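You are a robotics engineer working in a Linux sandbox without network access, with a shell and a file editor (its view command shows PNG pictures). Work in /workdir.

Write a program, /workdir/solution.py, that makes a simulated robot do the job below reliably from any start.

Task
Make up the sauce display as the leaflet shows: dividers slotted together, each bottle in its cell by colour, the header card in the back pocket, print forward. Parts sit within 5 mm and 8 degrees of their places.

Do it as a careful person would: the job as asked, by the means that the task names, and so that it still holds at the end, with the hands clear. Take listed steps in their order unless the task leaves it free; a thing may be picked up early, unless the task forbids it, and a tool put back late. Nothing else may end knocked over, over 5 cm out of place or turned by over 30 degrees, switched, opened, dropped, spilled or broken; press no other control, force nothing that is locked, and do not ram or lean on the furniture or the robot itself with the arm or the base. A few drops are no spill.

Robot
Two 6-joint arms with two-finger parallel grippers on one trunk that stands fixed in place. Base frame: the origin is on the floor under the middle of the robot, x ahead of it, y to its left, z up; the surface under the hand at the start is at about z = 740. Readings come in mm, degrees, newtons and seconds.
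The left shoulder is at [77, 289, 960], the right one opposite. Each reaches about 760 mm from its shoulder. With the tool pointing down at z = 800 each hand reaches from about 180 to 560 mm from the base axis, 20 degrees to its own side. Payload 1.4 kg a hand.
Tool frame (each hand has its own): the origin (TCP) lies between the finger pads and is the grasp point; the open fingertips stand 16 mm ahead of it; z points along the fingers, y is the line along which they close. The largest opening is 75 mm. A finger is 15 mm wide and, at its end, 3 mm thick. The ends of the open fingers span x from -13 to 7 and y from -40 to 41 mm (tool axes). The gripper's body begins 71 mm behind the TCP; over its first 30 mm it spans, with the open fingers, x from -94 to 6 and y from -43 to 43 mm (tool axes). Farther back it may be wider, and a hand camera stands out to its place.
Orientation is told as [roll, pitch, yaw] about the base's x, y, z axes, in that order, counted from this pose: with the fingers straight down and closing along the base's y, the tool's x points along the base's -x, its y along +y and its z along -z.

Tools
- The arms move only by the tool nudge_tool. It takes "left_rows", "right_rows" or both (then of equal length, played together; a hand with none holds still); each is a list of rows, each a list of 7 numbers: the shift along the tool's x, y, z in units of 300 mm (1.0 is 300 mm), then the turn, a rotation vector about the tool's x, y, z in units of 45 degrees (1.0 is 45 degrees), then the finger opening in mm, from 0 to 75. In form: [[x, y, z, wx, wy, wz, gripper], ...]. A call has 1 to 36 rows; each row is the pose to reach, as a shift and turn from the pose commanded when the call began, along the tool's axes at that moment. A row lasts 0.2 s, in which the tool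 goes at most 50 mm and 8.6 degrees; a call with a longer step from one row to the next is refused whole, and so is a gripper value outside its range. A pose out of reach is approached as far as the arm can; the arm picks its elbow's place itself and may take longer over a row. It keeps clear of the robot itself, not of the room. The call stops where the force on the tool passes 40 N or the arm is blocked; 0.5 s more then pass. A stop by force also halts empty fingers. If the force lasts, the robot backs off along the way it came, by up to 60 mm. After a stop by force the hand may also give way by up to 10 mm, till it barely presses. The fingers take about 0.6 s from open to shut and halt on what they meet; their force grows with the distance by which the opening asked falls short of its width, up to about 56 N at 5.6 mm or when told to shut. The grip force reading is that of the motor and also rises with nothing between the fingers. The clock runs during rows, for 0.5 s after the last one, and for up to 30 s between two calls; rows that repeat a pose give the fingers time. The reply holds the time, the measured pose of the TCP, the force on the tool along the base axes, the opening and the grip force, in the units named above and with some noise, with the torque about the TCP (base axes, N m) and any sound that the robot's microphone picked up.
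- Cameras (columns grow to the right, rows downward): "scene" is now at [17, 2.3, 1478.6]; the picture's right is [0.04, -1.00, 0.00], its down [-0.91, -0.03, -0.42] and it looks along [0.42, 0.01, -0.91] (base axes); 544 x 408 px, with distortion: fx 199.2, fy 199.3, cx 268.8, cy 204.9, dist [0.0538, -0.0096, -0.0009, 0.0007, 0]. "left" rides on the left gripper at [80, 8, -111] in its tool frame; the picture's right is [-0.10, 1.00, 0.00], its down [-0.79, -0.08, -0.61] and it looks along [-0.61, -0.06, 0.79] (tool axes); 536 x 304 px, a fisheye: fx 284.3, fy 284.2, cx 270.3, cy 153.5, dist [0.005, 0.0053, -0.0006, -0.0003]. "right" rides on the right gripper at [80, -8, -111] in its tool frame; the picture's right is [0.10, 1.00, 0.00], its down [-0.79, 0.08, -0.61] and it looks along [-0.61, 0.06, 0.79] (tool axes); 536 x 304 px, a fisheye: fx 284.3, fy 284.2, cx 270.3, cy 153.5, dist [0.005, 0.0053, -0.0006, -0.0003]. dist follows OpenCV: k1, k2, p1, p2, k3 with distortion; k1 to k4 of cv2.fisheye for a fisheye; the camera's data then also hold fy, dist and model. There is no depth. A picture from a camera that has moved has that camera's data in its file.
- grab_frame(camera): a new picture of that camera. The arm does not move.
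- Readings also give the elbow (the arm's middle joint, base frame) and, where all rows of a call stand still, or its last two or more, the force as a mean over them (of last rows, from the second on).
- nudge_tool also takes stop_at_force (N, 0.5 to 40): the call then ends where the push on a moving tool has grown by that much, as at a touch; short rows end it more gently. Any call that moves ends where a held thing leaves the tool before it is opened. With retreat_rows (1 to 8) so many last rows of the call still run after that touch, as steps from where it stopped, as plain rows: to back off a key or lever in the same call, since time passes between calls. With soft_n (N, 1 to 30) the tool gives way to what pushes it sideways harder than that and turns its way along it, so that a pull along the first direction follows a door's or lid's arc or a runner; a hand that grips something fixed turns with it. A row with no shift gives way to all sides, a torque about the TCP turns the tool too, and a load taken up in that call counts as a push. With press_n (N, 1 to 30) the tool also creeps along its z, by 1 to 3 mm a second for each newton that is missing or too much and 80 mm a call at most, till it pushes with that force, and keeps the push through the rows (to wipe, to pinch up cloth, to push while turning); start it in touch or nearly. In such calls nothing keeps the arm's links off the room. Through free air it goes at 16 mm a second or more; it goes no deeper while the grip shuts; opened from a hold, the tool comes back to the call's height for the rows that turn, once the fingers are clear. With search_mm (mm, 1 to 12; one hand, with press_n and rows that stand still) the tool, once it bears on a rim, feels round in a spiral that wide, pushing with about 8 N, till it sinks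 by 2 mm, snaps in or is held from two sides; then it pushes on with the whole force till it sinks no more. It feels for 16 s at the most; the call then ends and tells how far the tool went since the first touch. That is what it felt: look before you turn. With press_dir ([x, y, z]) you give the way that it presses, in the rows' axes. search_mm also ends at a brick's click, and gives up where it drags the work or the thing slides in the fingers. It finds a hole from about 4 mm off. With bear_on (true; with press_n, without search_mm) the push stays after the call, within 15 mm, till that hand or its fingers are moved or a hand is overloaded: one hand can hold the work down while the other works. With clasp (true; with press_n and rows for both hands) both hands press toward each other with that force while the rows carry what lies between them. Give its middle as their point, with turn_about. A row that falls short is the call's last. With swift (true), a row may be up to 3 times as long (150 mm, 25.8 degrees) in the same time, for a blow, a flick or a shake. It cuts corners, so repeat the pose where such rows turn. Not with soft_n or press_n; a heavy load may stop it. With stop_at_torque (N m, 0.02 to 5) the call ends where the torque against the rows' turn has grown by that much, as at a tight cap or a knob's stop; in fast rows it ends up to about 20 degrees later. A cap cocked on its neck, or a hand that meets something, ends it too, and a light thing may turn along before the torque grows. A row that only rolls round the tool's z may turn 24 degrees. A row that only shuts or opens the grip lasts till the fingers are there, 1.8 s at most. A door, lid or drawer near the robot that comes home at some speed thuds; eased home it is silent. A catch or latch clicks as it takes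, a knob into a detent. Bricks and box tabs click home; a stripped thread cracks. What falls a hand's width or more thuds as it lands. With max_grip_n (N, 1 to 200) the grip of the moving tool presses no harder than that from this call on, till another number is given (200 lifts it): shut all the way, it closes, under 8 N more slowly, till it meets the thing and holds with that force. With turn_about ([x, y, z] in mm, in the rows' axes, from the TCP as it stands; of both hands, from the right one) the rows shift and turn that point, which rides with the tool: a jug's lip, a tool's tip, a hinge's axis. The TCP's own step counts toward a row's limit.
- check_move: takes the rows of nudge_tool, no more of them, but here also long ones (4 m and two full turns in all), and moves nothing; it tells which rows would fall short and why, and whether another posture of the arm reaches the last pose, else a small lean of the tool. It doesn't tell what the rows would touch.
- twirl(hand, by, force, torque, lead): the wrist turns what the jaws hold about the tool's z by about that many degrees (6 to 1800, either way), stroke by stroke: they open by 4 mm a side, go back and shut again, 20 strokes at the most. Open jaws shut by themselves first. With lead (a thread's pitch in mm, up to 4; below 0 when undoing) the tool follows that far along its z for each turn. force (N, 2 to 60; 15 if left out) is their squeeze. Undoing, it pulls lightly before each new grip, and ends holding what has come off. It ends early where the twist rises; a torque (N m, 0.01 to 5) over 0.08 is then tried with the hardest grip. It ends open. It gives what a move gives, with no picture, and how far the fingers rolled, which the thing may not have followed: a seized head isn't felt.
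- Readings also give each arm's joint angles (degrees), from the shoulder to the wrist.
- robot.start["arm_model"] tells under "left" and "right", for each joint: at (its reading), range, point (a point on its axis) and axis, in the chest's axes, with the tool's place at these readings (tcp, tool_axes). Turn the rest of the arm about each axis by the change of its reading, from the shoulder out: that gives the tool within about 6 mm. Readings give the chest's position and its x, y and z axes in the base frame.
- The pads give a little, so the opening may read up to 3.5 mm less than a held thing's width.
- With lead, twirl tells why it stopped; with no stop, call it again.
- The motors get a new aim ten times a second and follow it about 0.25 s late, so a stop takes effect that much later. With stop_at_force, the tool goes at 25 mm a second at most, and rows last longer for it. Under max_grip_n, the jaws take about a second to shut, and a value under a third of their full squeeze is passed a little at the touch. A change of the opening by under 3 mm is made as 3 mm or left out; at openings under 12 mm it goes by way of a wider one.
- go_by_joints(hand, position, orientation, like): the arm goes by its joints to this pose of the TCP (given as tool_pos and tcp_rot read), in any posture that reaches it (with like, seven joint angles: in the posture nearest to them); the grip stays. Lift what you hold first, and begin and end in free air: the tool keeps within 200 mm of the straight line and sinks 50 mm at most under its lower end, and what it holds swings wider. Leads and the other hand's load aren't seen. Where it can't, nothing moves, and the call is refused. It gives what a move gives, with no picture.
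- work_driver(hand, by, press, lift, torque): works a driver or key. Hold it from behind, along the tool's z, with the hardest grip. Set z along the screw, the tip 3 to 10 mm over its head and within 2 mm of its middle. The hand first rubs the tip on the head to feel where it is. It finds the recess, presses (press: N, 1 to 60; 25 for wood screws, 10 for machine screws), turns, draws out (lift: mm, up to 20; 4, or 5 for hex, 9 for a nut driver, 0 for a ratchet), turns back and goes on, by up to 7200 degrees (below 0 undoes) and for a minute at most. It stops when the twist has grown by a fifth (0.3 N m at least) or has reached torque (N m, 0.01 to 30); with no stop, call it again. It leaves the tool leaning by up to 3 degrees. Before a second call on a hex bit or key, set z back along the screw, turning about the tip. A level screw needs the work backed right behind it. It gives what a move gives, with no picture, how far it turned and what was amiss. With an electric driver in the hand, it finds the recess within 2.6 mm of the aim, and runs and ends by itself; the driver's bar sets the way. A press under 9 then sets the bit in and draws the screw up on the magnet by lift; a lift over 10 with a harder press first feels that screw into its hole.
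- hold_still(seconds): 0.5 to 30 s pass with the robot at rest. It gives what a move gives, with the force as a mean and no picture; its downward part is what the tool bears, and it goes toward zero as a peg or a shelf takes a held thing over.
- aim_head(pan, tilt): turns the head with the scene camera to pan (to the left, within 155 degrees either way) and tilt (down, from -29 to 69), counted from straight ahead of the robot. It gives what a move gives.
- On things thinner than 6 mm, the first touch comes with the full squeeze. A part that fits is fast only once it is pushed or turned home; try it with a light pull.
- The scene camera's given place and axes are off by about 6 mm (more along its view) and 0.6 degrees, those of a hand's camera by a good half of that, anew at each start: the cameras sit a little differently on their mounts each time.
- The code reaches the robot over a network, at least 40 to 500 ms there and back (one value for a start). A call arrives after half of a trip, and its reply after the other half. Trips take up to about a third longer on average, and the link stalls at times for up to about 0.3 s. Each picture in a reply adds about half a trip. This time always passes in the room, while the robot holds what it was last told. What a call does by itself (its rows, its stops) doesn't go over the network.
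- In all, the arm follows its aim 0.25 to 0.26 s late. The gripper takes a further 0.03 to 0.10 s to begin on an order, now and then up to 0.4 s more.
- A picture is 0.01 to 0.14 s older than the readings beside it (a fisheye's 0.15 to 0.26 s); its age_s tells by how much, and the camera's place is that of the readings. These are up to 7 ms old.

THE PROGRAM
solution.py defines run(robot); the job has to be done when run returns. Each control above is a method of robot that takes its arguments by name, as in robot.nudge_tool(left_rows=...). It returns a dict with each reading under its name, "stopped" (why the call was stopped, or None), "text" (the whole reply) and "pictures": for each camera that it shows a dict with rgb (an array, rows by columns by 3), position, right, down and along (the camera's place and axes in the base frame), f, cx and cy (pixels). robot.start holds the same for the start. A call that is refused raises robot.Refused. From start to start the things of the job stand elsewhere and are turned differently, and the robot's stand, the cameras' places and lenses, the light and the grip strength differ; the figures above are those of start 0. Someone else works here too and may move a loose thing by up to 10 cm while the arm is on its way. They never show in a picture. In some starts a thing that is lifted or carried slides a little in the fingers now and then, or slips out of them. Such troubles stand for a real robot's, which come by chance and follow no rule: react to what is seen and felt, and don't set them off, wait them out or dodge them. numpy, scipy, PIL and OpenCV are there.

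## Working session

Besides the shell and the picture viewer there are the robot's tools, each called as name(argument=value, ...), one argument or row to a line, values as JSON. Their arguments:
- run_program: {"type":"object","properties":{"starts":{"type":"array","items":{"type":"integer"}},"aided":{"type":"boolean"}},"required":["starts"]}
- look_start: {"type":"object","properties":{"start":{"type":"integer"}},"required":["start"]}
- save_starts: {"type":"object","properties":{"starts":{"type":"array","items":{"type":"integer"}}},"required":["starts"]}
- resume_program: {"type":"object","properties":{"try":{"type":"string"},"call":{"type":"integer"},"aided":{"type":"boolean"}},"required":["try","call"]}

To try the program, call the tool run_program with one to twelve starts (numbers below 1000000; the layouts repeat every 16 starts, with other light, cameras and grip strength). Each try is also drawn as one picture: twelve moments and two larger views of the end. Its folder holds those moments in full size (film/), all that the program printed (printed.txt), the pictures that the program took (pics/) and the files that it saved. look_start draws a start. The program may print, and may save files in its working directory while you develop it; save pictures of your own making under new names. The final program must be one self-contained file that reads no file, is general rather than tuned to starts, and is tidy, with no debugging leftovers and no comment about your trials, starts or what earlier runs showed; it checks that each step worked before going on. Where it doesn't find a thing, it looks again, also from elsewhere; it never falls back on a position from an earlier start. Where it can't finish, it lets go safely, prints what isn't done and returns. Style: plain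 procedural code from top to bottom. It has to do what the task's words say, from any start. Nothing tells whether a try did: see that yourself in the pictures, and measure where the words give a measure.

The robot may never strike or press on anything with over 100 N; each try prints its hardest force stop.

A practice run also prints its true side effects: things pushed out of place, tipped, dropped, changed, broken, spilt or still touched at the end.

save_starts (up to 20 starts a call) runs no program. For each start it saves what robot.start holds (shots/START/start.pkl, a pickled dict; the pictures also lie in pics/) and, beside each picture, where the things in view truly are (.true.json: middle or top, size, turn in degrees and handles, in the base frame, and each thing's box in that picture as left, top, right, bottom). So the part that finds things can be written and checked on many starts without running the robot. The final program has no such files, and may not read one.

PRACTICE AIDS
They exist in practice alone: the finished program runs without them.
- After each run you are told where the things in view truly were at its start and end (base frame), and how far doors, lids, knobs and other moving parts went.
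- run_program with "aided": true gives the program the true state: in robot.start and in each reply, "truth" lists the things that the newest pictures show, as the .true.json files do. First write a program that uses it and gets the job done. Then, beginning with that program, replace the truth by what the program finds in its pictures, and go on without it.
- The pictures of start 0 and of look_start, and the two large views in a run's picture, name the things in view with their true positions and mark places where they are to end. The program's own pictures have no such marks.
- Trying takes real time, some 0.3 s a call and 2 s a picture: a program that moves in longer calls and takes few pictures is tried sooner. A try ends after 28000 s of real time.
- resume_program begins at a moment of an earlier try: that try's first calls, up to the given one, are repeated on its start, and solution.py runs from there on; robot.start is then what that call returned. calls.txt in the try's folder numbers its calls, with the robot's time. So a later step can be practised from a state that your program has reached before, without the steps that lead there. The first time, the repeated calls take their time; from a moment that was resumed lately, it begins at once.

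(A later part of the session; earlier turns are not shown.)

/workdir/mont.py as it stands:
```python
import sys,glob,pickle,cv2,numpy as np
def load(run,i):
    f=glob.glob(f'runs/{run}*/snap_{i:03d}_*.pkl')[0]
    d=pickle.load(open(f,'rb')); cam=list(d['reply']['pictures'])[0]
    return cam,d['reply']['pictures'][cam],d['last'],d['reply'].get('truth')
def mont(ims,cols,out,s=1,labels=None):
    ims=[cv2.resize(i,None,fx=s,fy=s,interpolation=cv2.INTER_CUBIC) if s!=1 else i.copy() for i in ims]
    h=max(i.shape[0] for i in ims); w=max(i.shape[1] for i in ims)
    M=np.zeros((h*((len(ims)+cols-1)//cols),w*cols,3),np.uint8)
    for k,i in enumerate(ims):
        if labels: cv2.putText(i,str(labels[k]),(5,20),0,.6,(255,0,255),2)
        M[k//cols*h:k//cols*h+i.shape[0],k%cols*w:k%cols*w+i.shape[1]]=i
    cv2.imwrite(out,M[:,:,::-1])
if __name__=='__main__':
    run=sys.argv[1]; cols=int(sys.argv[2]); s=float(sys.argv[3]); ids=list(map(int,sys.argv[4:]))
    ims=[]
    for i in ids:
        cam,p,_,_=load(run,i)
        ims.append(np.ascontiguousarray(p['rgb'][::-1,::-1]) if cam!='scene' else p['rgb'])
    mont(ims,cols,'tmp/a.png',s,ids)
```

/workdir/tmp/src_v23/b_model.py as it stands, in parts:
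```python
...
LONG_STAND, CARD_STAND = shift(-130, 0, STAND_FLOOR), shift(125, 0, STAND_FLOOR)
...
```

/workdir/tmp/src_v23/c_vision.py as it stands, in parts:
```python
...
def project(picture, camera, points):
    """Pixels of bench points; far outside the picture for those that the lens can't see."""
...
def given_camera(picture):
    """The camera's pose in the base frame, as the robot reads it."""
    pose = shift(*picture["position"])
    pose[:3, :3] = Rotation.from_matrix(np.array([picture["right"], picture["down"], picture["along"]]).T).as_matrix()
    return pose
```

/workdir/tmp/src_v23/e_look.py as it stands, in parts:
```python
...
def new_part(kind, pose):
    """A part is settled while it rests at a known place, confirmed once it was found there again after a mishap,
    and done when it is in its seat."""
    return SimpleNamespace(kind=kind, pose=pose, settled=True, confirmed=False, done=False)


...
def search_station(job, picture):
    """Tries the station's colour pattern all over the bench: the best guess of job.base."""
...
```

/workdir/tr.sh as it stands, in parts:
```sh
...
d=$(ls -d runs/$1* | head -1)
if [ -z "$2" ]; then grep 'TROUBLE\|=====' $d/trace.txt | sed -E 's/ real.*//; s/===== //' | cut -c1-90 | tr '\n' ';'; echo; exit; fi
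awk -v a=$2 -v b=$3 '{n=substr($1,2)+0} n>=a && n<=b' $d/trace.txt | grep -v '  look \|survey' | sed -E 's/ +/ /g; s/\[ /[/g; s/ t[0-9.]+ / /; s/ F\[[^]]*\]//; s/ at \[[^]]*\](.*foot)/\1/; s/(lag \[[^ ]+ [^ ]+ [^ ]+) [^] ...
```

run_program(
  starts=[112,113,114,115,116,117,118,119,120,121,126,127],
  aided=true,
)

```text
start 112: the program ran to its end; ended at 1364 s after 750 calls; force stops 0; side effects: none; picture: runs/025_start112/film.png
truly, at the start (base frame, mm): long divider middle [335.0, 0.0, 780.0], turned -90.0 degrees; short divider middle [560.0, 250.0, 780.0], turned 0.0 degrees; short divider middle [560.0, 195.0, 780.0], turned 0.0 degrees; short divider middle [560.0, -195.0, 780.0], turned 0.0 degrees; short divider middle [560.0, -250.0, 780.0], turned 0.0 degrees; header card middle [590.0, 0.0, 838.0], turned -90.0 degrees; red sauce bottle middle [296.0, 321.0, 796.0], turned 138.0 degrees; red sauce bottle middle [453.0, 165.0, 796.0], turned -80.0 degrees; green sauce bottle middle [330.0, 227.0, 796.0], turned 64.0 degrees; green sauce bottle middle [504.0, 392.0, 796.0], turned -19.0 degrees; yellow sauce bottle middle [360.0, -342.0, 796.0], turned 110.0 degrees; yellow sauce bottle middle [468.0, 279.0, 796.0], turned -118.0 degrees; green sauce bottle middle [454.0, -191.0, 796.0], turned -95.0 degrees; green sauce bottle middle [568.0, -394.0, 796.0], turned -22.0 degrees; red sauce bottle middle [358.0, -215.0, 796.0], turned -60.0 degrees; red sauce bottle middle [444.0, -329.0, 796.0], turned 129.0 degrees
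truly, at the end (base frame, mm): long divider middle [465.0, 0.0, 784.0], turned -90.0 degrees; short divider middle [466.0, 24.0, 784.0], turned 0.0 degrees; short divider middle [466.0, 71.0, 784.0], turned 0.0 degrees; short divider middle [465.0, -23.0, 784.0], turned 0.0 degrees; short divider middle [465.0, -71.0, 784.0], turned 1.0 degrees; header card middle [517.0, 1.0, 842.0], turned -90.0 degrees; red sauce bottle middle [440.0, 95.0, 806.0], turned 78.0 degrees; red sauce bottle middle [489.0, 94.0, 806.0], turned -95.0 degrees; green sauce bottle middle [442.0, 48.0, 806.0], turned 19.0 degrees; green sauce bottle middle [491.0, 47.0, 806.0], turned -109.0 degrees; yellow sauce bottle middle [440.0, 0.0, 806.0], turned 110.0 degrees; yellow sauce bottle middle [491.0, -1.0, 806.0], turned -118.0 degrees; green sauce bottle middle [441.0, -46.0, 806.0], turned -35.0 degrees; green sauce bottle middle [490.0, -45.0, 806.0], turned 54.0 degrees; red sauce bottle middle [441.0, -94.0, 806.0], turned -60.0 degrees; red sauce bottle middle [489.0, -94.0, 806.0], turned -156.0 degrees

start 113: the program ran to its end; ended at 1399 s after 812 calls; force stops 0; side effects: none; picture: runs/025_start113/film.png
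truly, at the start (base frame, mm): long divider middle [385.0, 100.0, 780.0], turned -90.0 degrees; short divider middle [610.0, 350.0, 780.0], turned 0.0 degrees; short divider middle [610.0, 295.0, 780.0], turned 0.0 degrees; short divider middle [610.0, -95.0, 780.0], turned 0.0 degrees; short divider middle [610.0, -150.0, 780.0], turned 0.0 degrees; header card middle [640.0, 100.0, 838.0], turned -90.0 degrees; red sauce bottle middle [474.0, 348.0, 796.0], turned -64.0 degrees; red sauce bottle middle [506.0, 263.0, 796.0], turned 13.0 degrees; green sauce bottle middle [364.0, 317.0, 796.0], turned 65.0 degrees; green sauce bottle middle [356.0, 393.0, 796.0], turned 178.0 degrees; yellow sauce bottle middle [399.0, -196.0, 796.0], turned 3.0 degrees; yellow sauce bottle middle [626.0, 415.0, 796.0], turned 153.0 degrees; green sauce bottle middle [442.0, -79.0, 796.0], turned 85.0 degrees; green sauce bottle middle [603.0, -233.0, 796.0], turned -145.0 degrees; red sauce bottle middle [349.0, -85.0, 796.0], turned -168.0 degrees; red sauce bottle middle [517.0, -102.0, 796.0], turned -72.0 degrees
truly, at the end (base frame, mm): long divider middle [515.0, 100.0, 784.0], turned -90.0 degrees; short divider middle [515.0, 123.0, 784.0], turned -1.0 degrees; short divider middle [515.0, 170.0, 784.0], turned 0.0 degrees; short divider middle [515.0, 76.0, 784.0], turned 1.0 degrees; short divider middle [516.0, 29.0, 784.0], turned 2.0 degrees; header card middle [567.0, 98.0, 842.0], turned -90.0 degrees; red sauce bottle middle [539.0, 193.0, 806.0], turned -109.0 degrees; red sauce bottle middle [492.0, 194.0, 806.0], turned 74.0 degrees; green sauce bottle middle [490.0, 147.0, 806.0], turned 50.0 degrees; green sauce bottle middle [538.0, 145.0, 806.0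], turned 28.0 degrees; yellow sauce bottle middle [492.0, 101.0, 806.0], turned 33.0 degrees; yellow sauce bottle middle [539.0, 98.0, 806.0], turned 122.0 degrees; green sauce bottle middle [491.0, 53.0, 806.0], turned 115.0 degrees; green sauce bottle middle [538.0, 53.0, 806.0], turned -40.0 degrees; red sauce bottle middle [492.0, 5.0, 806.0], turned 162.0 degrees; red sauce bottle middle [539.0, 7.0, 806.0], turned -27.0 degrees

start 114: the program ran to its end; ended at 1176 s after 762 calls; force stops 0; side effects: none; picture: runs/025_start114/film.png
truly, at the start (base frame, mm): long divider middle [385.0, 50.0, 780.0], turned -90.0 degrees; short divider middle [610.0, 300.0, 780.0], turned 0.0 degrees; short divider middle [610.0, 245.0, 780.0], turned 0.0 degrees; short divider middle [610.0, -145.0, 780.0], turned 0.0 degrees; short divider middle [610.0, -200.0, 780.0], turned 0.0 degrees; header card middle [640.0, 50.0, 838.0], turned -90.0 degrees; red sauce bottle middle [383.0, 371.0, 796.0], turned -83.0 degrees; red sauce bottle middle [468.0, 256.0, 796.0], turned 14.0 degrees; green sauce bottle middle [360.0, 282.0, 796.0], turned -66.0 degrees; green sauce bottle middle [577.0, 353.0, 796.0], turned 152.0 degrees; yellow sauce bottle middle [365.0, -228.0, 796.0], turned -146.0 degrees; yellow sauce bottle middle [479.0, 370.0, 796.0], turned -160.0 degrees; green sauce bottle middle [466.0, -124.0, 796.0], turned -155.0 degrees; green sauce bottle middle [521.0, -388.0, 796.0], turned -145.0 degrees; red sauce bottle middle [475.0, -205.0, 796.0], turned -94.0 degrees; red sauce bottle middle [450.0, -297.0, 796.0], turned 116.0 degrees
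truly, at the end (base frame, mm): long divider middle [515.0, 50.0, 784.0], turned -90.0 degrees; short divider middle [515.0, 73.0, 784.0], turned -1.0 degrees; short divider middle [515.0, 121.0, 784.0], turned 0.0 degrees; short divider middle [515.0, -21.0, 784.0], turned -2.0 degrees; short divider middle [515.0, 26.0, 784.0], turned 1.0 degrees; header card middle [568.0, 49.0, 842.0], turned -90.0 degrees; red sauce bottle middle [490.0, 144.0, 806.0], turned -98.0 degrees; red sauce bottle middle [537.0, 145.0, 806.0], turned -76.0 degrees; green sauce bottle middle [490.0, 96.0, 806.0], turned -66.0 degrees; green sauce bottle middle [537.0, 97.0, 806.0], turned 62.0 degrees; yellow sauce bottle middle [492.0, 51.0, 806.0], turned -176.0 degrees; yellow sauce bottle middle [538.0, 49.0, 806.0], turned -175.0 degrees; green sauce bottle middle [491.0, 1.0, 806.0], turned 115.0 degrees; green sauce bottle middle [539.0, 4.0, 806.0], turned -100.0 degrees; red sauce bottle middle [491.0, -43.0, 806.0], turned -35.0 degrees; red sauce bottle middle [540.0, -44.0, 806.0], turned -169.0 degrees

start 115: the program ran to its end; ended at 1231 s after 747 calls; force stops 0; side effects: none; picture: runs/025_start115/film.png
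truly, at the start (base frame, mm): long divider middle [385.0, 100.0, 780.0], turned -90.0 degrees; short divider middle [610.0, 350.0, 780.0], turned 0.0 degrees; short divider middle [610.0, 295.0, 780.0], turned 0.0 degrees; short divider middle [610.0, -95.0, 780.0], turned 0.0 degrees; short divider middle [610.0, -150.0, 780.0], turned 0.0 degrees; header card middle [640.0, 100.0, 838.0], turned -90.0 degrees; red sauce bottle middle [358.0, 383.0, 796.0], turned -121.0 degrees; red sauce bottle middle [487.0, 266.0, 796.0], turned -109.0 degrees; green sauce bottle middle [404.0, 256.0, 796.0], turned 77.0 degrees; green sauce bottle middle [459.0, 457.0, 796.0], turned -17.0 degrees; yellow sauce bottle middle [381.0, -260.0, 796.0], turned 24.0 degrees; yellow sauce bottle middle [501.0, 379.0, 796.0], turned -45.0 degrees; green sauce bottle middle [500.0, -79.0, 796.0], turned 88.0 degrees; green sauce bottle middle [479.0, -307.0, 796.0], turned 4.0 degrees; red sauce bottle middle [390.0, -120.0, 796.0], turned -98.0 degrees; red sauce bottle middle [534.0, -205.0, 796.0], turned -21.0 degrees
truly, at the end (base frame, mm): long divider middle [515.0, 99.0, 784.0], turned -90.0 degrees; short divider middle [515.0, 123.0, 784.0], turned -1.0 degrees; short divider middle [515.0, 170.0, 784.0], turned 0.0 degrees; short divider middle [515.0, 28.0, 784.0], turned -1.0 degrees; short divider middle [515.0, 76.0, 784.0], turned -1.0 degrees; header card middle [566.0, 99.0, 842.0], turned -90.0 degrees; red sauce bottle middle [491.0, 194.0, 806.0], turned -137.0 degrees; red sauce bottle middle [538.0, 193.0, 806.0], turned -154.0 degrees; green sauce bottle middle [490.0, 147.0, 806.0], turned 63.0 degrees; green sauce bottle middle [538.0, 147.0, 806.0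], turned -77.0 degrees; yellow sauce bottle middle [493.0, 102.0, 806.0], turned 69.0 degrees; yellow sauce bottle middle [541.0, 98.0, 806.0], turned -90.0 degrees; green sauce bottle middle [539.0, 52.0, 806.0], turned 73.0 degrees; green sauce bottle middle [493.0, 54.0, 806.0], turned 20.0 degrees; red sauce bottle middle [492.0, 7.0, 806.0], turned -112.0 degrees; red sauce bottle middle [540.0, 6.0, 806.0], turned 69.0 degrees

start 116: the program ran to its end; ended at 1312 s after 802 calls; force stops 0; side effects: none; picture: runs/025_start116/film.png
truly, at the start (base frame, mm): long divider middle [335.0, 150.0, 780.0], turned -90.0 degrees; short divider middle [560.0, 400.0, 780.0], turned 0.0 degrees; short divider middle [560.0, 345.0, 780.0], turned 0.0 degrees; short divider middle [560.0, -45.0, 780.0], turned 0.0 degrees; short divider middle [560.0, -100.0, 780.0], turned 0.0 degrees; header card middle [590.0, 150.0, 838.0], turned -90.0 degrees; red sauce bottle middle [390.0, 418.0, 796.0], turned -93.0 degrees; red sauce bottle middle [439.0, 335.0, 796.0], turned -42.0 degrees; green sauce bottle middle [329.0, 366.0, 796.0], turned -92.0 degrees; green sauce bottle middle [397.0, 529.0, 796.0], turned -42.0 degrees; yellow sauce bottle middle [365.0, -102.0, 796.0], turned -44.0 degrees; yellow sauce bottle middle [562.0, 467.0, 796.0], turned -84.0 degrees; green sauce bottle middle [449.0, -19.0, 796.0], turned -61.0 degrees; green sauce bottle middle [551.0, -208.0, 796.0], turned 156.0 degrees; red sauce bottle middle [350.0, -26.0, 796.0], turned 40.0 degrees; red sauce bottle middle [477.0, -173.0, 796.0], turned -80.0 degrees
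truly, at the end (base frame, mm): long divider middle [466.0, 149.0, 784.0], turned -90.0 degrees; short divider middle [466.0, 173.0, 784.0], turned 1.0 degrees; short divider middle [466.0, 220.0, 784.0], turned 0.0 degrees; short divider middle [466.0, 78.0, 784.0], turned 1.0 degrees; short divider middle [466.0, 125.0, 784.0], turned -1.0 degrees; header card middle [515.0, 148.0, 842.0], turned -90.0 degrees; red sauce bottle middle [440.0, 244.0, 806.0], turned -108.0 degrees; red sauce bottle middle [488.0, 243.0, 806.0], turned -147.0 degrees; green sauce bottle middle [441.0, 195.0, 806.0], turned 163.0 degrees; green sauce bottle middle [490.0, 195.0, 806.0], turned -147.0 degrees; yellow sauce bottle middle [443.0, 151.0, 806.0], turned -134.0 degrees; yellow sauce bottle middle [490.0, 148.0, 806.0], turned -114.0 degrees; green sauce bottle middle [441.0, 103.0, 806.0], turned -46.0 degrees; green sauce bottle middle [490.0, 103.0, 806.0], turned -99.0 degrees; red sauce bottle middle [442.0, 54.0, 806.0], turned 55.0 degrees; red sauce bottle middle [490.0, 56.0, 806.0], turned -5.0 degrees

start 117: the program ran to its end; ended at 1155 s after 741 calls; force stops 0; side effects: none; picture: runs/025_start117/film.png
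truly, at the start (base frame, mm): long divider middle [385.0, 0.0, 780.0], turned -90.0 degrees; short divider middle [610.0, 250.0, 780.0], turned 0.0 degrees; short divider middle [610.0, 195.0, 780.0], turned 0.0 degrees; short divider middle [610.0, -195.0, 780.0], turned 0.0 degrees; short divider middle [610.0, -250.0, 780.0], turned 0.0 degrees; header card middle [640.0, 0.0, 838.0], turned -90.0 degrees; red sauce bottle middle [345.0, 232.0, 796.0], turned 69.0 degrees; red sauce bottle middle [487.0, 163.0, 796.0], turned -155.0 degrees; green sauce bottle middle [380.0, 160.0, 796.0], turned 133.0 degrees; green sauce bottle middle [420.0, 296.0, 796.0], turned 122.0 degrees; yellow sauce bottle middle [415.0, -309.0, 796.0], turned -175.0 degrees; yellow sauce bottle middle [515.0, 304.0, 796.0], turned -47.0 degrees; green sauce bottle middle [515.0, -202.0, 796.0], turned -50.0 degrees; green sauce bottle middle [613.0, -308.0, 796.0], turned -174.0 degrees; red sauce bottle middle [386.0, -187.0, 796.0], turned -77.0 degrees; red sauce bottle middle [511.0, -314.0, 796.0], turned -103.0 degrees
truly, at the end (base frame, mm): long divider middle [516.0, -1.0, 784.0], turned -89.0 degrees; short divider middle [515.0, 23.0, 784.0], turned 0.0 degrees; short divider middle [515.0, 70.0, 784.0], turned 0.0 degrees; short divider middle [516.0, -25.0, 784.0], turned 2.0 degrees; short divider middle [516.0, -71.0, 784.0], turned 0.0 degrees; header card middle [565.0, 1.0, 842.0], turned -90.0 degrees; red sauce bottle middle [490.0, 94.0, 806.0], turned 69.0 degrees; red sauce bottle middle [538.0, 93.0, 806.0], turned 175.0 degrees; green sauce bottle middle [490.0, 48.0, 806.0], turned 163.0 degrees; green sauce bottle middle [538.0, 46.0, 806.0],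 turned 47.0 degrees; yellow sauce bottle middle [494.0, 0.0, 806.0], turned -130.0 degrees; yellow sauce bottle middle [539.0, -2.0, 806.0], turned -62.0 degrees; green sauce bottle middle [492.0, -47.0, 806.0], turned -35.0 degrees; green sauce bottle middle [540.0, -46.0, 806.0], turned -99.0 degrees; red sauce bottle middle [491.0, -95.0, 806.0], turned -77.0 degrees; red sauce bottle middle [540.0, -95.0, 806.0], turned -58.0 degrees

start 118: the program ran to its end; ended at 1185 s after 760 calls; force stops 0; side effects: none; picture: runs/025_start118/film.png
truly, at the start (base frame, mm): long divider middle [435.0, 0.0, 780.0], turned -90.0 degrees; short divider middle [660.0, 250.0, 780.0], turned 0.0 degrees; short divider middle [660.0, 195.0, 780.0], turned 0.0 degrees; short divider middle [660.0, -195.0, 780.0], turned 0.0 degrees; short divider middle [660.0, -250.0, 780.0], turned 0.0 degrees; header card middle [690.0, 0.0, 838.0], turned -90.0 degrees; red sauce bottle middle [394.0, 303.0, 796.0], turned 53.0 degrees; red sauce bottle middle [533.0, 164.0, 796.0], turned -80.0 degrees; green sauce bottle middle [467.0, 169.0, 796.0], turned -64.0 degrees; green sauce bottle middle [534.0, 402.0, 796.0], turned -70.0 degrees; yellow sauce bottle middle [393.0, -307.0, 796.0], turned 13.0 degrees; yellow sauce bottle middle [523.0, 241.0, 796.0], turned -94.0 degrees; green sauce bottle middle [530.0, -181.0, 796.0], turned -136.0 degrees; green sauce bottle middle [522.0, -366.0, 796.0], turned -136.0 degrees; red sauce bottle middle [418.0, -226.0, 796.0], turned -121.0 degrees; red sauce bottle middle [517.0, -302.0, 796.0], turned 90.0 degrees
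truly, at the end (base frame, mm): long divider middle [565.0, -1.0, 784.0], turned -90.0 degrees; short divider middle [565.0, 23.0, 784.0], turned -1.0 degrees; short divider middle [565.0, 71.0, 784.0], turned 0.0 degrees; short divider middle [565.0, -24.0, 784.0], turned 0.0 degrees; short divider middle [565.0, -72.0, 784.0], turned 2.0 degrees; header card middle [616.0, 1.0, 842.0], turned -90.0 degrees; red sauce bottle middle [590.0, 94.0, 806.0], turned -52.0 degrees; red sauce bottle middle [541.0, 93.0, 806.0], turned -65.0 degrees; green sauce bottle middle [540.0, 47.0, 806.0], turned -79.0 degrees; green sauce bottle middle [587.0, 46.0, 806.0], turned -85.0 degrees; yellow sauce bottle middle [543.0, 0.0, 806.0], turned 73.0 degrees; yellow sauce bottle middle [588.0, -2.0, 806.0], turned -65.0 degrees; green sauce bottle middle [588.0, -49.0, 806.0], turned -106.0 degrees; green sauce bottle middle [540.0, -51.0, 806.0], turned -135.0 degrees; red sauce bottle middle [590.0, -96.0, 806.0], turned -31.0 degrees; red sauce bottle middle [541.0, -95.0, 806.0], turned 164.0 degrees

start 119: the program ran to its end; ended at 1242 s after 741 calls; force stops 0; side effects: none; picture: runs/025_start119/film.png
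truly, at the start (base frame, mm): long divider middle [385.0, 0.0, 780.0], turned -90.0 degrees; short divider middle [610.0, 250.0, 780.0], turned 0.0 degrees; short divider middle [610.0, 195.0, 780.0], turned 0.0 degrees; short divider middle [610.0, -195.0, 780.0], turned 0.0 degrees; short divider middle [610.0, -250.0, 780.0], turned 0.0 degrees; header card middle [640.0, 0.0, 838.0], turned -90.0 degrees; red sauce bottle middle [346.0, 291.0, 796.0], turned -99.0 degrees; red sauce bottle middle [483.0, 201.0, 796.0], turned 29.0 degrees; green sauce bottle middle [379.0, 212.0, 796.0], turned 164.0 degrees; green sauce bottle middle [556.0, 343.0, 796.0], turned -29.0 degrees; yellow sauce bottle middle [419.0, -278.0, 796.0], turned 178.0 degrees; yellow sauce bottle middle [456.0, 293.0, 796.0], turned -112.0 degrees; green sauce bottle middle [450.0, -199.0, 796.0], turned 167.0 degrees; green sauce bottle middle [499.0, -361.0, 796.0], turned -31.0 degrees; red sauce bottle middle [311.0, -83.0, 796.0], turned -67.0 degrees; red sauce bottle middle [505.0, -262.0, 796.0], turned -94.0 degrees
truly, at the end (base frame, mm): long divider middle [516.0, 0.0, 784.0], turned -90.0 degrees; short divider middle [516.0, 23.0, 784.0], turned -1.0 degrees; short divider middle [515.0, 71.0, 784.0], turned 0.0 degrees; short divider middle [516.0, -24.0, 784.0], turned 0.0 degrees; short divider middle [516.0, -72.0, 784.0], turned 0.0 degrees; header card middle [565.0, -1.0, 842.0], turned -90.0 degrees; red sauce bottle middle [492.0, 94.0, 806.0], turned -114.0 degrees; red sauce bottle middle [539.0, 95.0, 806.0], turned -61.0 degrees; green sauce bottle middle [490.0, 48.0, 806.0], turned -166.0 degrees; green sauce bottle middle [538.0, 45.0, 806.0],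 turned -90.0 degrees; yellow sauce bottle middle [492.0, 0.0, 806.0], turned 148.0 degrees; yellow sauce bottle middle [540.0, -2.0, 806.0], turned -112.0 degrees; green sauce bottle middle [490.0, -48.0, 806.0], turned -163.0 degrees; green sauce bottle middle [539.0, -46.0, 806.0], turned 14.0 degrees; red sauce bottle middle [539.0, -95.0, 806.0], turned -82.0 degrees; red sauce bottle middle [493.0, -95.0, 806.0], turned -79.0 degrees

start 120: the program ran to its end; ended at 1645 s after 833 calls; force stops 0; side effects: none; picture: runs/025_start120/film.png
truly, at the start (base frame, mm): long divider middle [385.0, 150.0, 780.0], turned -90.0 degrees; short divider middle [610.0, 400.0, 780.0], turned 0.0 degrees; short divider middle [610.0, 345.0, 780.0], turned 0.0 degrees; short divider middle [610.0, -45.0, 780.0], turned 0.0 degrees; short divider middle [610.0, -100.0, 780.0], turned 0.0 degrees; header card middle [640.0, 150.0, 838.0], turned -90.0 degrees; red sauce bottle middle [457.0, 403.0, 796.0], turned 33.0 degrees; red sauce bottle middle [522.0, 357.0, 796.0], turned -2.0 degrees; green sauce bottle middle [452.0, 324.0, 796.0], turned 87.0 degrees; green sauce bottle middle [362.0, 508.0, 796.0], turned 126.0 degrees; yellow sauce bottle middle [361.0, -152.0, 796.0], turned 150.0 degrees; yellow sauce bottle middle [630.0, 498.0, 796.0], turned -121.0 degrees; green sauce bottle middle [498.0, -44.0, 796.0], turned -87.0 degrees; green sauce bottle middle [581.0, -256.0, 796.0], turned 121.0 degrees; red sauce bottle middle [341.0, 59.0, 796.0], turned 158.0 degrees; red sauce bottle middle [381.0, -57.0, 796.0], turned -62.0 degrees
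truly, at the end (base frame, mm): long divider middle [515.0, 150.0, 784.0], turned -90.0 degrees; short divider middle [515.0, 174.0, 784.0], turned 0.0 degrees; short divider middle [515.0, 220.0, 784.0], turned 0.0 degrees; short divider middle [515.0, 126.0, 784.0], turned 1.0 degrees; short divider middle [515.0, 78.0, 784.0], turned 0.0 degrees; header card middle [568.0, 148.0, 842.0], turned -90.0 degrees; red sauce bottle middle [540.0, 244.0, 806.0], turned -27.0 degrees; red sauce bottle middle [491.0, 244.0, 806.0], turned -17.0 degrees; green sauce bottle middle [491.0, 197.0, 806.0], turned 57.0 degrees; green sauce bottle middle [539.0, 196.0, 806.0], turned 66.0 degrees; yellow sauce bottle middle [492.0, 150.0, 806.0], turned -165.0 degrees; yellow sauce bottle middle [539.0, 149.0, 806.0], turned -152.0 degrees; green sauce bottle middle [493.0, 102.0, 806.0], turned -132.0 degrees; green sauce bottle middle [538.0, 104.0, 806.0], turned 136.0 degrees; red sauce bottle middle [540.0, 54.0, 806.0], turned 173.0 degrees; red sauce bottle middle [492.0, 56.0, 806.0], turned -92.0 degrees

start 121: the program ran to its end; ended at 1191 s after 767 calls; force stops 0; side effects: none; picture: runs/025_start121/film.png
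truly, at the start (base frame, mm): long divider middle [385.0, -50.0, 780.0], turned -90.0 degrees; short divider middle [610.0, 200.0, 780.0], turned 0.0 degrees; short divider middle [610.0, 145.0, 780.0], turned 0.0 degrees; short divider middle [610.0, -245.0, 780.0], turned 0.0 degrees; short divider middle [610.0, -300.0, 780.0], turned 0.0 degrees; header card middle [640.0, -50.0, 838.0], turned -90.0 degrees; red sauce bottle middle [447.0, 126.0, 796.0], turned -101.0 degrees; red sauce bottle middle [521.0, 143.0, 796.0], turned 114.0 degrees; green sauce bottle middle [351.0, 147.0, 796.0], turned 131.0 degrees; green sauce bottle middle [406.0, 244.0, 796.0], turned 118.0 degrees; yellow sauce bottle middle [456.0, -406.0, 796.0], turned 62.0 degrees; yellow sauce bottle middle [548.0, 239.0, 796.0], turned -91.0 degrees; green sauce bottle middle [485.0, -256.0, 796.0], turned -57.0 degrees; green sauce bottle middle [591.0, -354.0, 796.0], turned -120.0 degrees; red sauce bottle middle [395.0, -239.0, 796.0], turned -179.0 degrees; red sauce bottle middle [421.0, -327.0, 796.0], turned -104.0 degrees
truly, at the end (base frame, mm): long divider middle [515.0, -50.0, 784.0], turned -90.0 degrees; short divider middle [515.0, -27.0, 784.0], turned 0.0 degrees; short divider middle [515.0, 22.0, 784.0], turned 0.0 degrees; short divider middle [515.0, -121.0, 784.0], turned 0.0 degrees; short divider middle [515.0, -74.0, 784.0], turned 0.0 degrees; header card middle [567.0, -50.0, 842.0], turned -90.0 degrees; red sauce bottle middle [540.0, 45.0, 806.0], turned -176.0 degrees; red sauce bottle middle [490.0, 45.0, 806.0], turned 114.0 degrees; green sauce bottle middle [492.0, -4.0, 806.0], turned 145.0 degrees; green sauce bottle middle [538.0, -5.0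, 806.0], turned 28.0 degrees; yellow sauce bottle middle [540.0, -49.0, 806.0], turned 137.0 degrees; yellow sauce bottle middle [493.0, -52.0, 806.0], turned -61.0 degrees; green sauce bottle middle [491.0, -97.0, 806.0], turned 3.0 degrees; green sauce bottle middle [539.0, -96.0, 806.0], turned -59.0 degrees; red sauce bottle middle [490.0, -144.0, 806.0], turned -179.0 degrees; red sauce bottle middle [540.0, -144.0, 806.0], turned -59.0 degrees

start 126: the program ran to its end; ended at 1328 s after 794 calls; force stops 0; side effects: none; picture: runs/025_start126/film.png
truly, at the start (base frame, mm): long divider middle [435.0, -50.0, 780.0], turned -90.0 degrees; short divider middle [660.0, 200.0, 780.0], turned 0.0 degrees; short divider middle [660.0, 145.0, 780.0], turned 0.0 degrees; short divider middle [660.0, -245.0, 780.0], turned 0.0 degrees; short divider middle [660.0, -300.0, 780.0], turned 0.0 degrees; header card middle [690.0, -50.0, 838.0], turned -90.0 degrees; red sauce bottle middle [429.0, 294.0, 796.0], turned 72.0 degrees; red sauce bottle middle [520.0, 144.0, 796.0], turned -109.0 degrees; green sauce bottle middle [420.0, 175.0, 796.0], turned -178.0 degrees; green sauce bottle middle [502.0, 337.0, 796.0], turned -56.0 degrees; yellow sauce bottle middle [389.0, -361.0, 796.0], turned 92.0 degrees; yellow sauce bottle middle [696.0, 275.0, 796.0], turned 74.0 degrees; green sauce bottle middle [528.0, -246.0, 796.0], turned 159.0 degrees; green sauce bottle middle [540.0, -407.0, 796.0], turned -94.0 degrees; red sauce bottle middle [410.0, -224.0, 796.0], turned -112.0 degrees; red sauce bottle middle [531.0, -326.0, 796.0], turned 102.0 degrees
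truly, at the end (base frame, mm): long divider middle [566.0, -49.0, 784.0], turned -90.0 degrees; short divider middle [566.0, 22.0, 784.0], turned 1.0 degrees; short divider middle [566.0, -26.0, 784.0], turned 0.0 degrees; short divider middle [566.0, -72.0, 784.0], turned 0.0 degrees; short divider middle [566.0, -120.0, 784.0], turned 0.0 degrees; header card middle [617.0, -49.0, 842.0], turned -90.0 degrees; red sauce bottle middle [541.0, 44.0, 806.0], turned 86.0 degrees; red sauce bottle middle [589.0, 44.0, 806.0], turned 177.0 degrees; green sauce bottle middle [588.0, -1.0, 806.0], turned 107.0 degrees; green sauce bottle middle [542.0, -3.0, 806.0], turned -116.0 degrees; yellow sauce bottle middle [541.0, -48.0, 806.0], turned 137.0 degrees; yellow sauce bottle middle [589.0, -50.0, 806.0], turned 29.0 degrees; green sauce bottle middle [589.0, -96.0, 806.0], turned -171.0 degrees; green sauce bottle middle [543.0, -95.0, 806.0], turned -19.0 degrees; red sauce bottle middle [589.0, -143.0, 806.0], turned -97.0 degrees; red sauce bottle middle [541.0, -145.0, 806.0], turned 117.0 degrees

start 127: the program ran to its end; ended at 1285 s after 742 calls; force stops 0; side effects: none; picture: runs/025_start127/film.png
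truly, at the start (base frame, mm): long divider middle [335.0, 100.0, 780.0], turned -90.0 degrees; short divider middle [560.0, 350.0, 780.0], turned 0.0 degrees; short divider middle [560.0, 295.0, 780.0], turned 0.0 degrees; short divider middle [560.0, -95.0, 780.0], turned 0.0 degrees; short divider middle [560.0, -150.0, 780.0], turned 0.0 degrees; header card middle [590.0, 100.0, 838.0], turned -90.0 degrees; red sauce bottle middle [320.0, 343.0, 796.0], turned 96.0 degrees; red sauce bottle middle [466.0, 311.0, 796.0], turned -103.0 degrees; green sauce bottle middle [367.0, 257.0, 796.0], turned 14.0 degrees; green sauce bottle middle [387.0, 347.0, 796.0], turned 59.0 degrees; yellow sauce bottle middle [328.0, -167.0, 796.0], turned -100.0 degrees; yellow sauce bottle middle [340.0, 419.0, 796.0], turned 135.0 degrees; green sauce bottle middle [430.0, -73.0, 796.0], turned -69.0 degrees; green sauce bottle middle [568.0, -236.0, 796.0], turned -85.0 degrees; red sauce bottle middle [338.0, -99.0, 796.0], turned -114.0 degrees; red sauce bottle middle [474.0, -146.0, 796.0], turned -83.0 degrees
truly, at the end (base frame, mm): long divider middle [465.0, 100.0, 784.0], turned -90.0 degrees; short divider middle [465.0, 124.0, 784.0], turned -2.0 degrees; short divider middle [465.0, 172.0, 784.0], turned 0.0 degrees; short divider middle [466.0, 30.0, 784.0], turned 1.0 degrees; short divider middle [465.0, 76.0, 784.0], turned 1.0 degrees; header card middle [517.0, 100.0, 842.0], turned -90.0 degrees; red sauce bottle middle [440.0, 195.0, 806.0], turned 66.0 degrees; red sauce bottle middle [490.0, 194.0, 806.0], turned -133.0 degrees; green sauce bottle middle [488.0, 148.0, 806.0], turned -91.0 degrees; green sauce bottle middle [440.0, 148.0, 806.0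], turned 44.0 degrees; yellow sauce bottle middle [441.0, 102.0, 806.0], turned -159.0 degrees; yellow sauce bottle middle [489.0, 99.0, 806.0], turned 15.0 degrees; green sauce bottle middle [443.0, 54.0, 806.0], turned -99.0 degrees; green sauce bottle middle [489.0, 54.0, 806.0], turned -25.0 degrees; red sauce bottle middle [440.0, 6.0, 806.0], turned -144.0 degrees; red sauce bottle middle [489.0, 7.0, 806.0], turned -38.0 degrees
```

```bash
cd /workdir && python3 fin.py 025 && python3 t58.py 025 && grep -c TROUBLE runs/025*/trace.txt | tr '\n' ' '; for s in 112 120; do grep '=====' runs/025_start$s/trace.txt | sed -E 's/ =====//' | tr '\n' ';' | cut -c1-700; echo; done
```

```text
025_start112 boards 1.1 yaw 1 tilt 0 bottles 0.9 2.0 2.2 2.6 0.9 1.6 0.7 1.6 1.6 1.1
025_start113 boards 2.1 yaw 2 tilt 1 bottles 1.9 2.7 2.0 1.1 1.9 1.0 1.6 1.1 0.7 0.4
025_start114 boards 1.8 yaw 2 tilt 1 bottles 2.0 2.1 1.4 1.5 1.3 1.8 2.1 1.1 1.7 2.0
025_start115 boards 1.2 yaw 1 tilt 0 bottles 2.2 1.1 2.8 0.6 1.3 1.1 1.6 2.5 2.0 1.9
025_start116 boards 2.5 yaw 1 tilt 2 bottles 2.2 2.6 2.2 1.1 1.3 1.8 2.5 1.7 0.7 1.2
025_start117 boards 1.8 yaw 2 tilt 2 bottles 2.2 1.8 2.0 1.7 1.0 1.8 1.7 2.4 0.6 0.6
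025_start118 boards 1.1 yaw 2 tilt 0 bottles 1.3 2.5 2.2 1.9 1.5 2.0 1.6 1.4 3.9 0.6
025_start119 boards 1.8 yaw 1 tilt 2 bottles 0.1 2.7 2.2 1.5 0.1 1.0 1.7 0.4 1.7 1.4
025_start120 boards 2.5 yaw 1 tilt 1 bottles 1.3 1.5 1.0 1.8 1.5 1.1 0.7 0.4 1.5 1.0
025_start121 boards 0.9 yaw 0 tilt 0 bottles 1.0 2.7 1.4 1.5 1.3 1.6 1.5 2.5 0.7 1.8
025_start126 boards 1.9 yaw 1 tilt 0 bottles 0.9 1.9 0.0 1.5 1.9 1.1 0.6 2.1 2.8 0.6
025_start127 boards 1.4 yaw 2 tilt 0 bottles 1.3 1.2 1.0 1.5 1.9 1.6 1.7 2.1 2.0 1.8
025_start118  ck5L z55 dx2.8 dy-1.8 lag-12;
runs/025_start112/trace.txt:0 runs/025_start113/trace.txt:0 runs/025_start114/trace.txt:0 runs/025_start115/trace.txt:0 runs/025_start116/trace.txt:0 runs/025_start117/trace.txt:0 runs/025_start118/trace.txt:0 runs/025_start119/trace.txt:0 runs/025_start120/trace.txt:0 runs/025_start121/trace.txt:0 runs/025_start126/trace.txt:0 runs/025_start127/trace.txt:0 [30] ck 1 long divider real 64s;[70] ck 2 short divider real 139s;[122] ck 3 short divider real 274s;[171] ck 4 short divider real 365s;[219] ck 5 short divider real 458s;[265] ck 6 yellow real 553s;[307] ck 7 green real 637s;[348] ck 8 green real 721s;[388] ck 9 red real 806s;[430] ck 10 red real 896s;[472] ck 11 yellow real 992s;[514] ck 12 green real 1079s;[555] ck 13 green real 1168s;[597] ck 14 red real 1273s;[637] ck 15 red real 1354s;[679] ck 16 header card real 1437s;

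[28] ck 1 long divider real 62s;[68] ck 2 short divider real 144s;[146] ck 3 short divider real 367s;[195] ck 4 short divider real 466s;[305] ck 5 short divider real 705s;[350] ck 6 yellow real 806s;[392] ck 7 green real 890s;[433] ck 8 green real 988s;[472] ck 9 red real 1081s;[515] ck 10 red real 1172s;[556] ck 11 yellow real 1269s;[596] ck 12 green real 1351s;[637] ck 13 green real 1443s;[677] ck 14 red real 1549s;[719] ck 15 red real 1627s;[759] ck 16 header card real 1704s;
```

View /workdir/runs/025_start118/film.png

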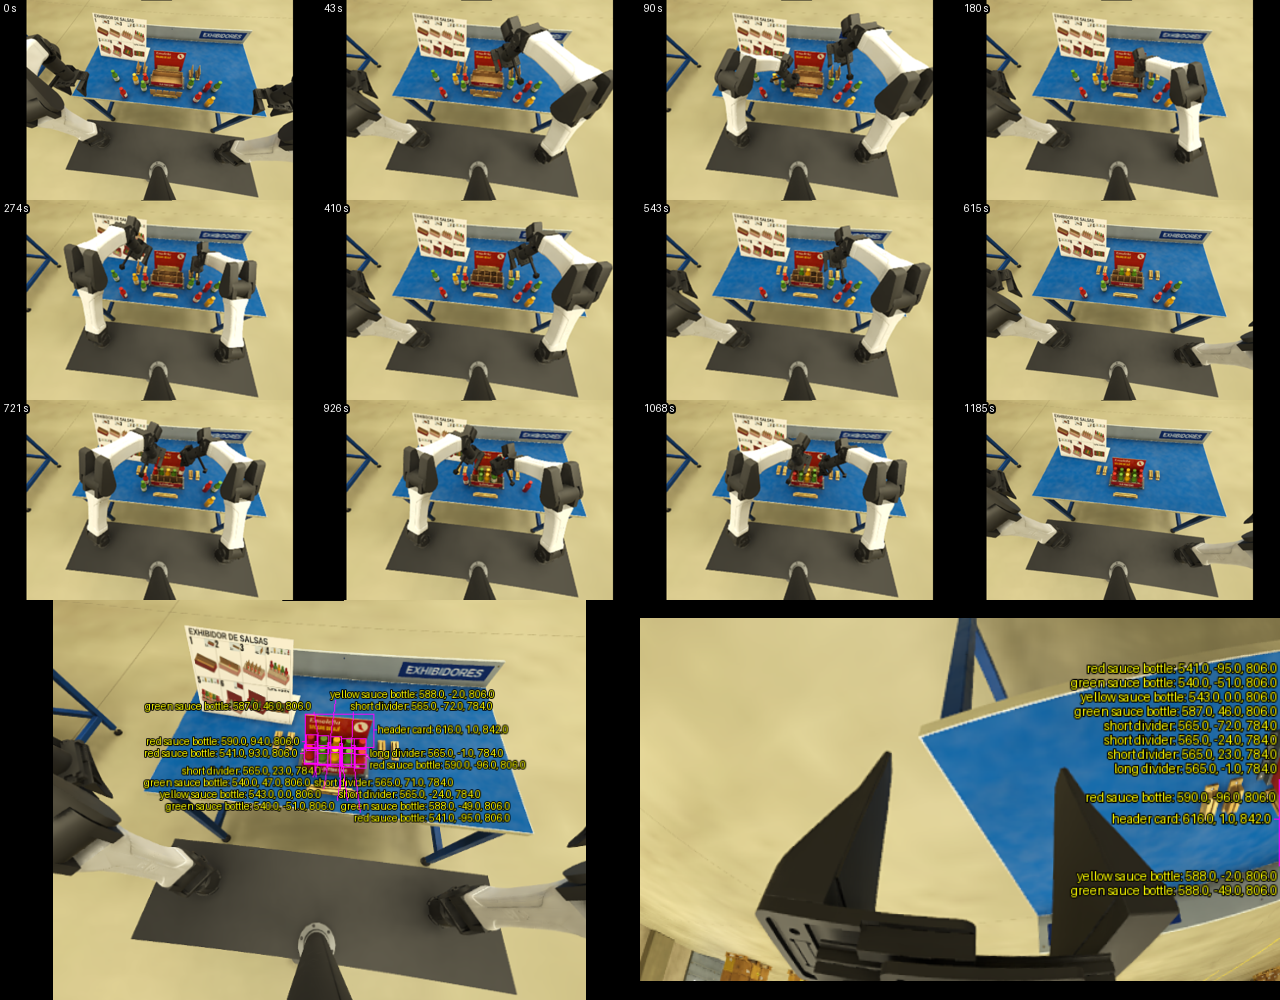

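```bash
cd /workdir; ls shots | tr '\n' ' '; ls shots/0 shots/0/pics 2>/dev/null
```

```text
0 1 10 11 12 13 14 15 2 3 4 5 6 7 8 9 shots/0:
pics
start.pkl

shots/0/pics:
000_left.json
000_left.png
000_left.true.json
000_right.json
000_right.png
000_right.true.json
000_scene.json
000_scene.png
000_scene.true.json
```

```bash
cd /workdir && cat > t60.py <<'EOF'
import json,cv2,numpy as np
tiles=[]
for s in range(16):
    T=json.load(open(f'shots/{s}/pics/000_scene.true.json'))
    T=T if isinstance(T,list) else T.get('things',T)
    t=[t for t in T if t['name']=='leaflet'][0]; b=[v for k,v in t.items() if 'box' in k][0]
    im=cv2.imread(f'shots/{s}/pics/000_scene.png'); x0,y0,x1,y1=[int(v) for v in b]
    tiles.append(cv2.resize(im[max(y0,0):y1,max(x0,0):x1],(380,300),interpolation=cv2.INTER_CUBIC))
cv2.imwrite('tmp/leaflets.png',np.vstack([np.hstack(tiles[i*4:i*4+4]) for i in range(4)]))
print(t)
EOF
python3 t60.py
```

```text
Traceback (most recent call last):
  File "/workdir/t60.py", line 6, in <module>
    t=[t for t in T if t['name']=='leaflet'][0]; b=[v for k,v in t.items() if 'box' in k][0]
      ~~~~~~~~~~~~~~~~~~~~~~~~~~~~~~~~~~~~~~^^^
IndexError: list index out of range
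```

View /workdir/tmp/leaflets.png

```text
The path /workdir/tmp/leaflets.png does not exist. Please provide a valid path.
```

```bash
cd /workdir && cat > t60.py <<'EOF'
from dev import *
import json
tiles=[]
for s in range(16):
    st=pickle.load(open(f'shots/{s}/start.pkl','rb')); p=st['pictures']['scene']
    job=SimpleNamespace(base=np.eye(4),parts=[new_part("long divider", LONG_STAND), new_part("header card", CARD_STAND)],arms={})
    job.base=search_station(job,p); cam=job.base@given_camera(p)
    px=project(p,cam,np.array([(170,90,0),(170,500,0),(270,90,330),(270,500,330.)])); x0,y0=px.min(0).astype(int); x1,y1=px.max(0).astype(int)
    tiles.append(cv2.resize(p['rgb'][max(y0,0):y1,max(x0,0):x1,::-1],(380,300),interpolation=cv2.INTER_CUBIC))
cv2.imwrite('tmp/leaflets.png',np.vstack([np.hstack(tiles[i*4:i*4+4]) for i in range(4)]))
EOF
python3 t60.py
```

```text
(no output)
```

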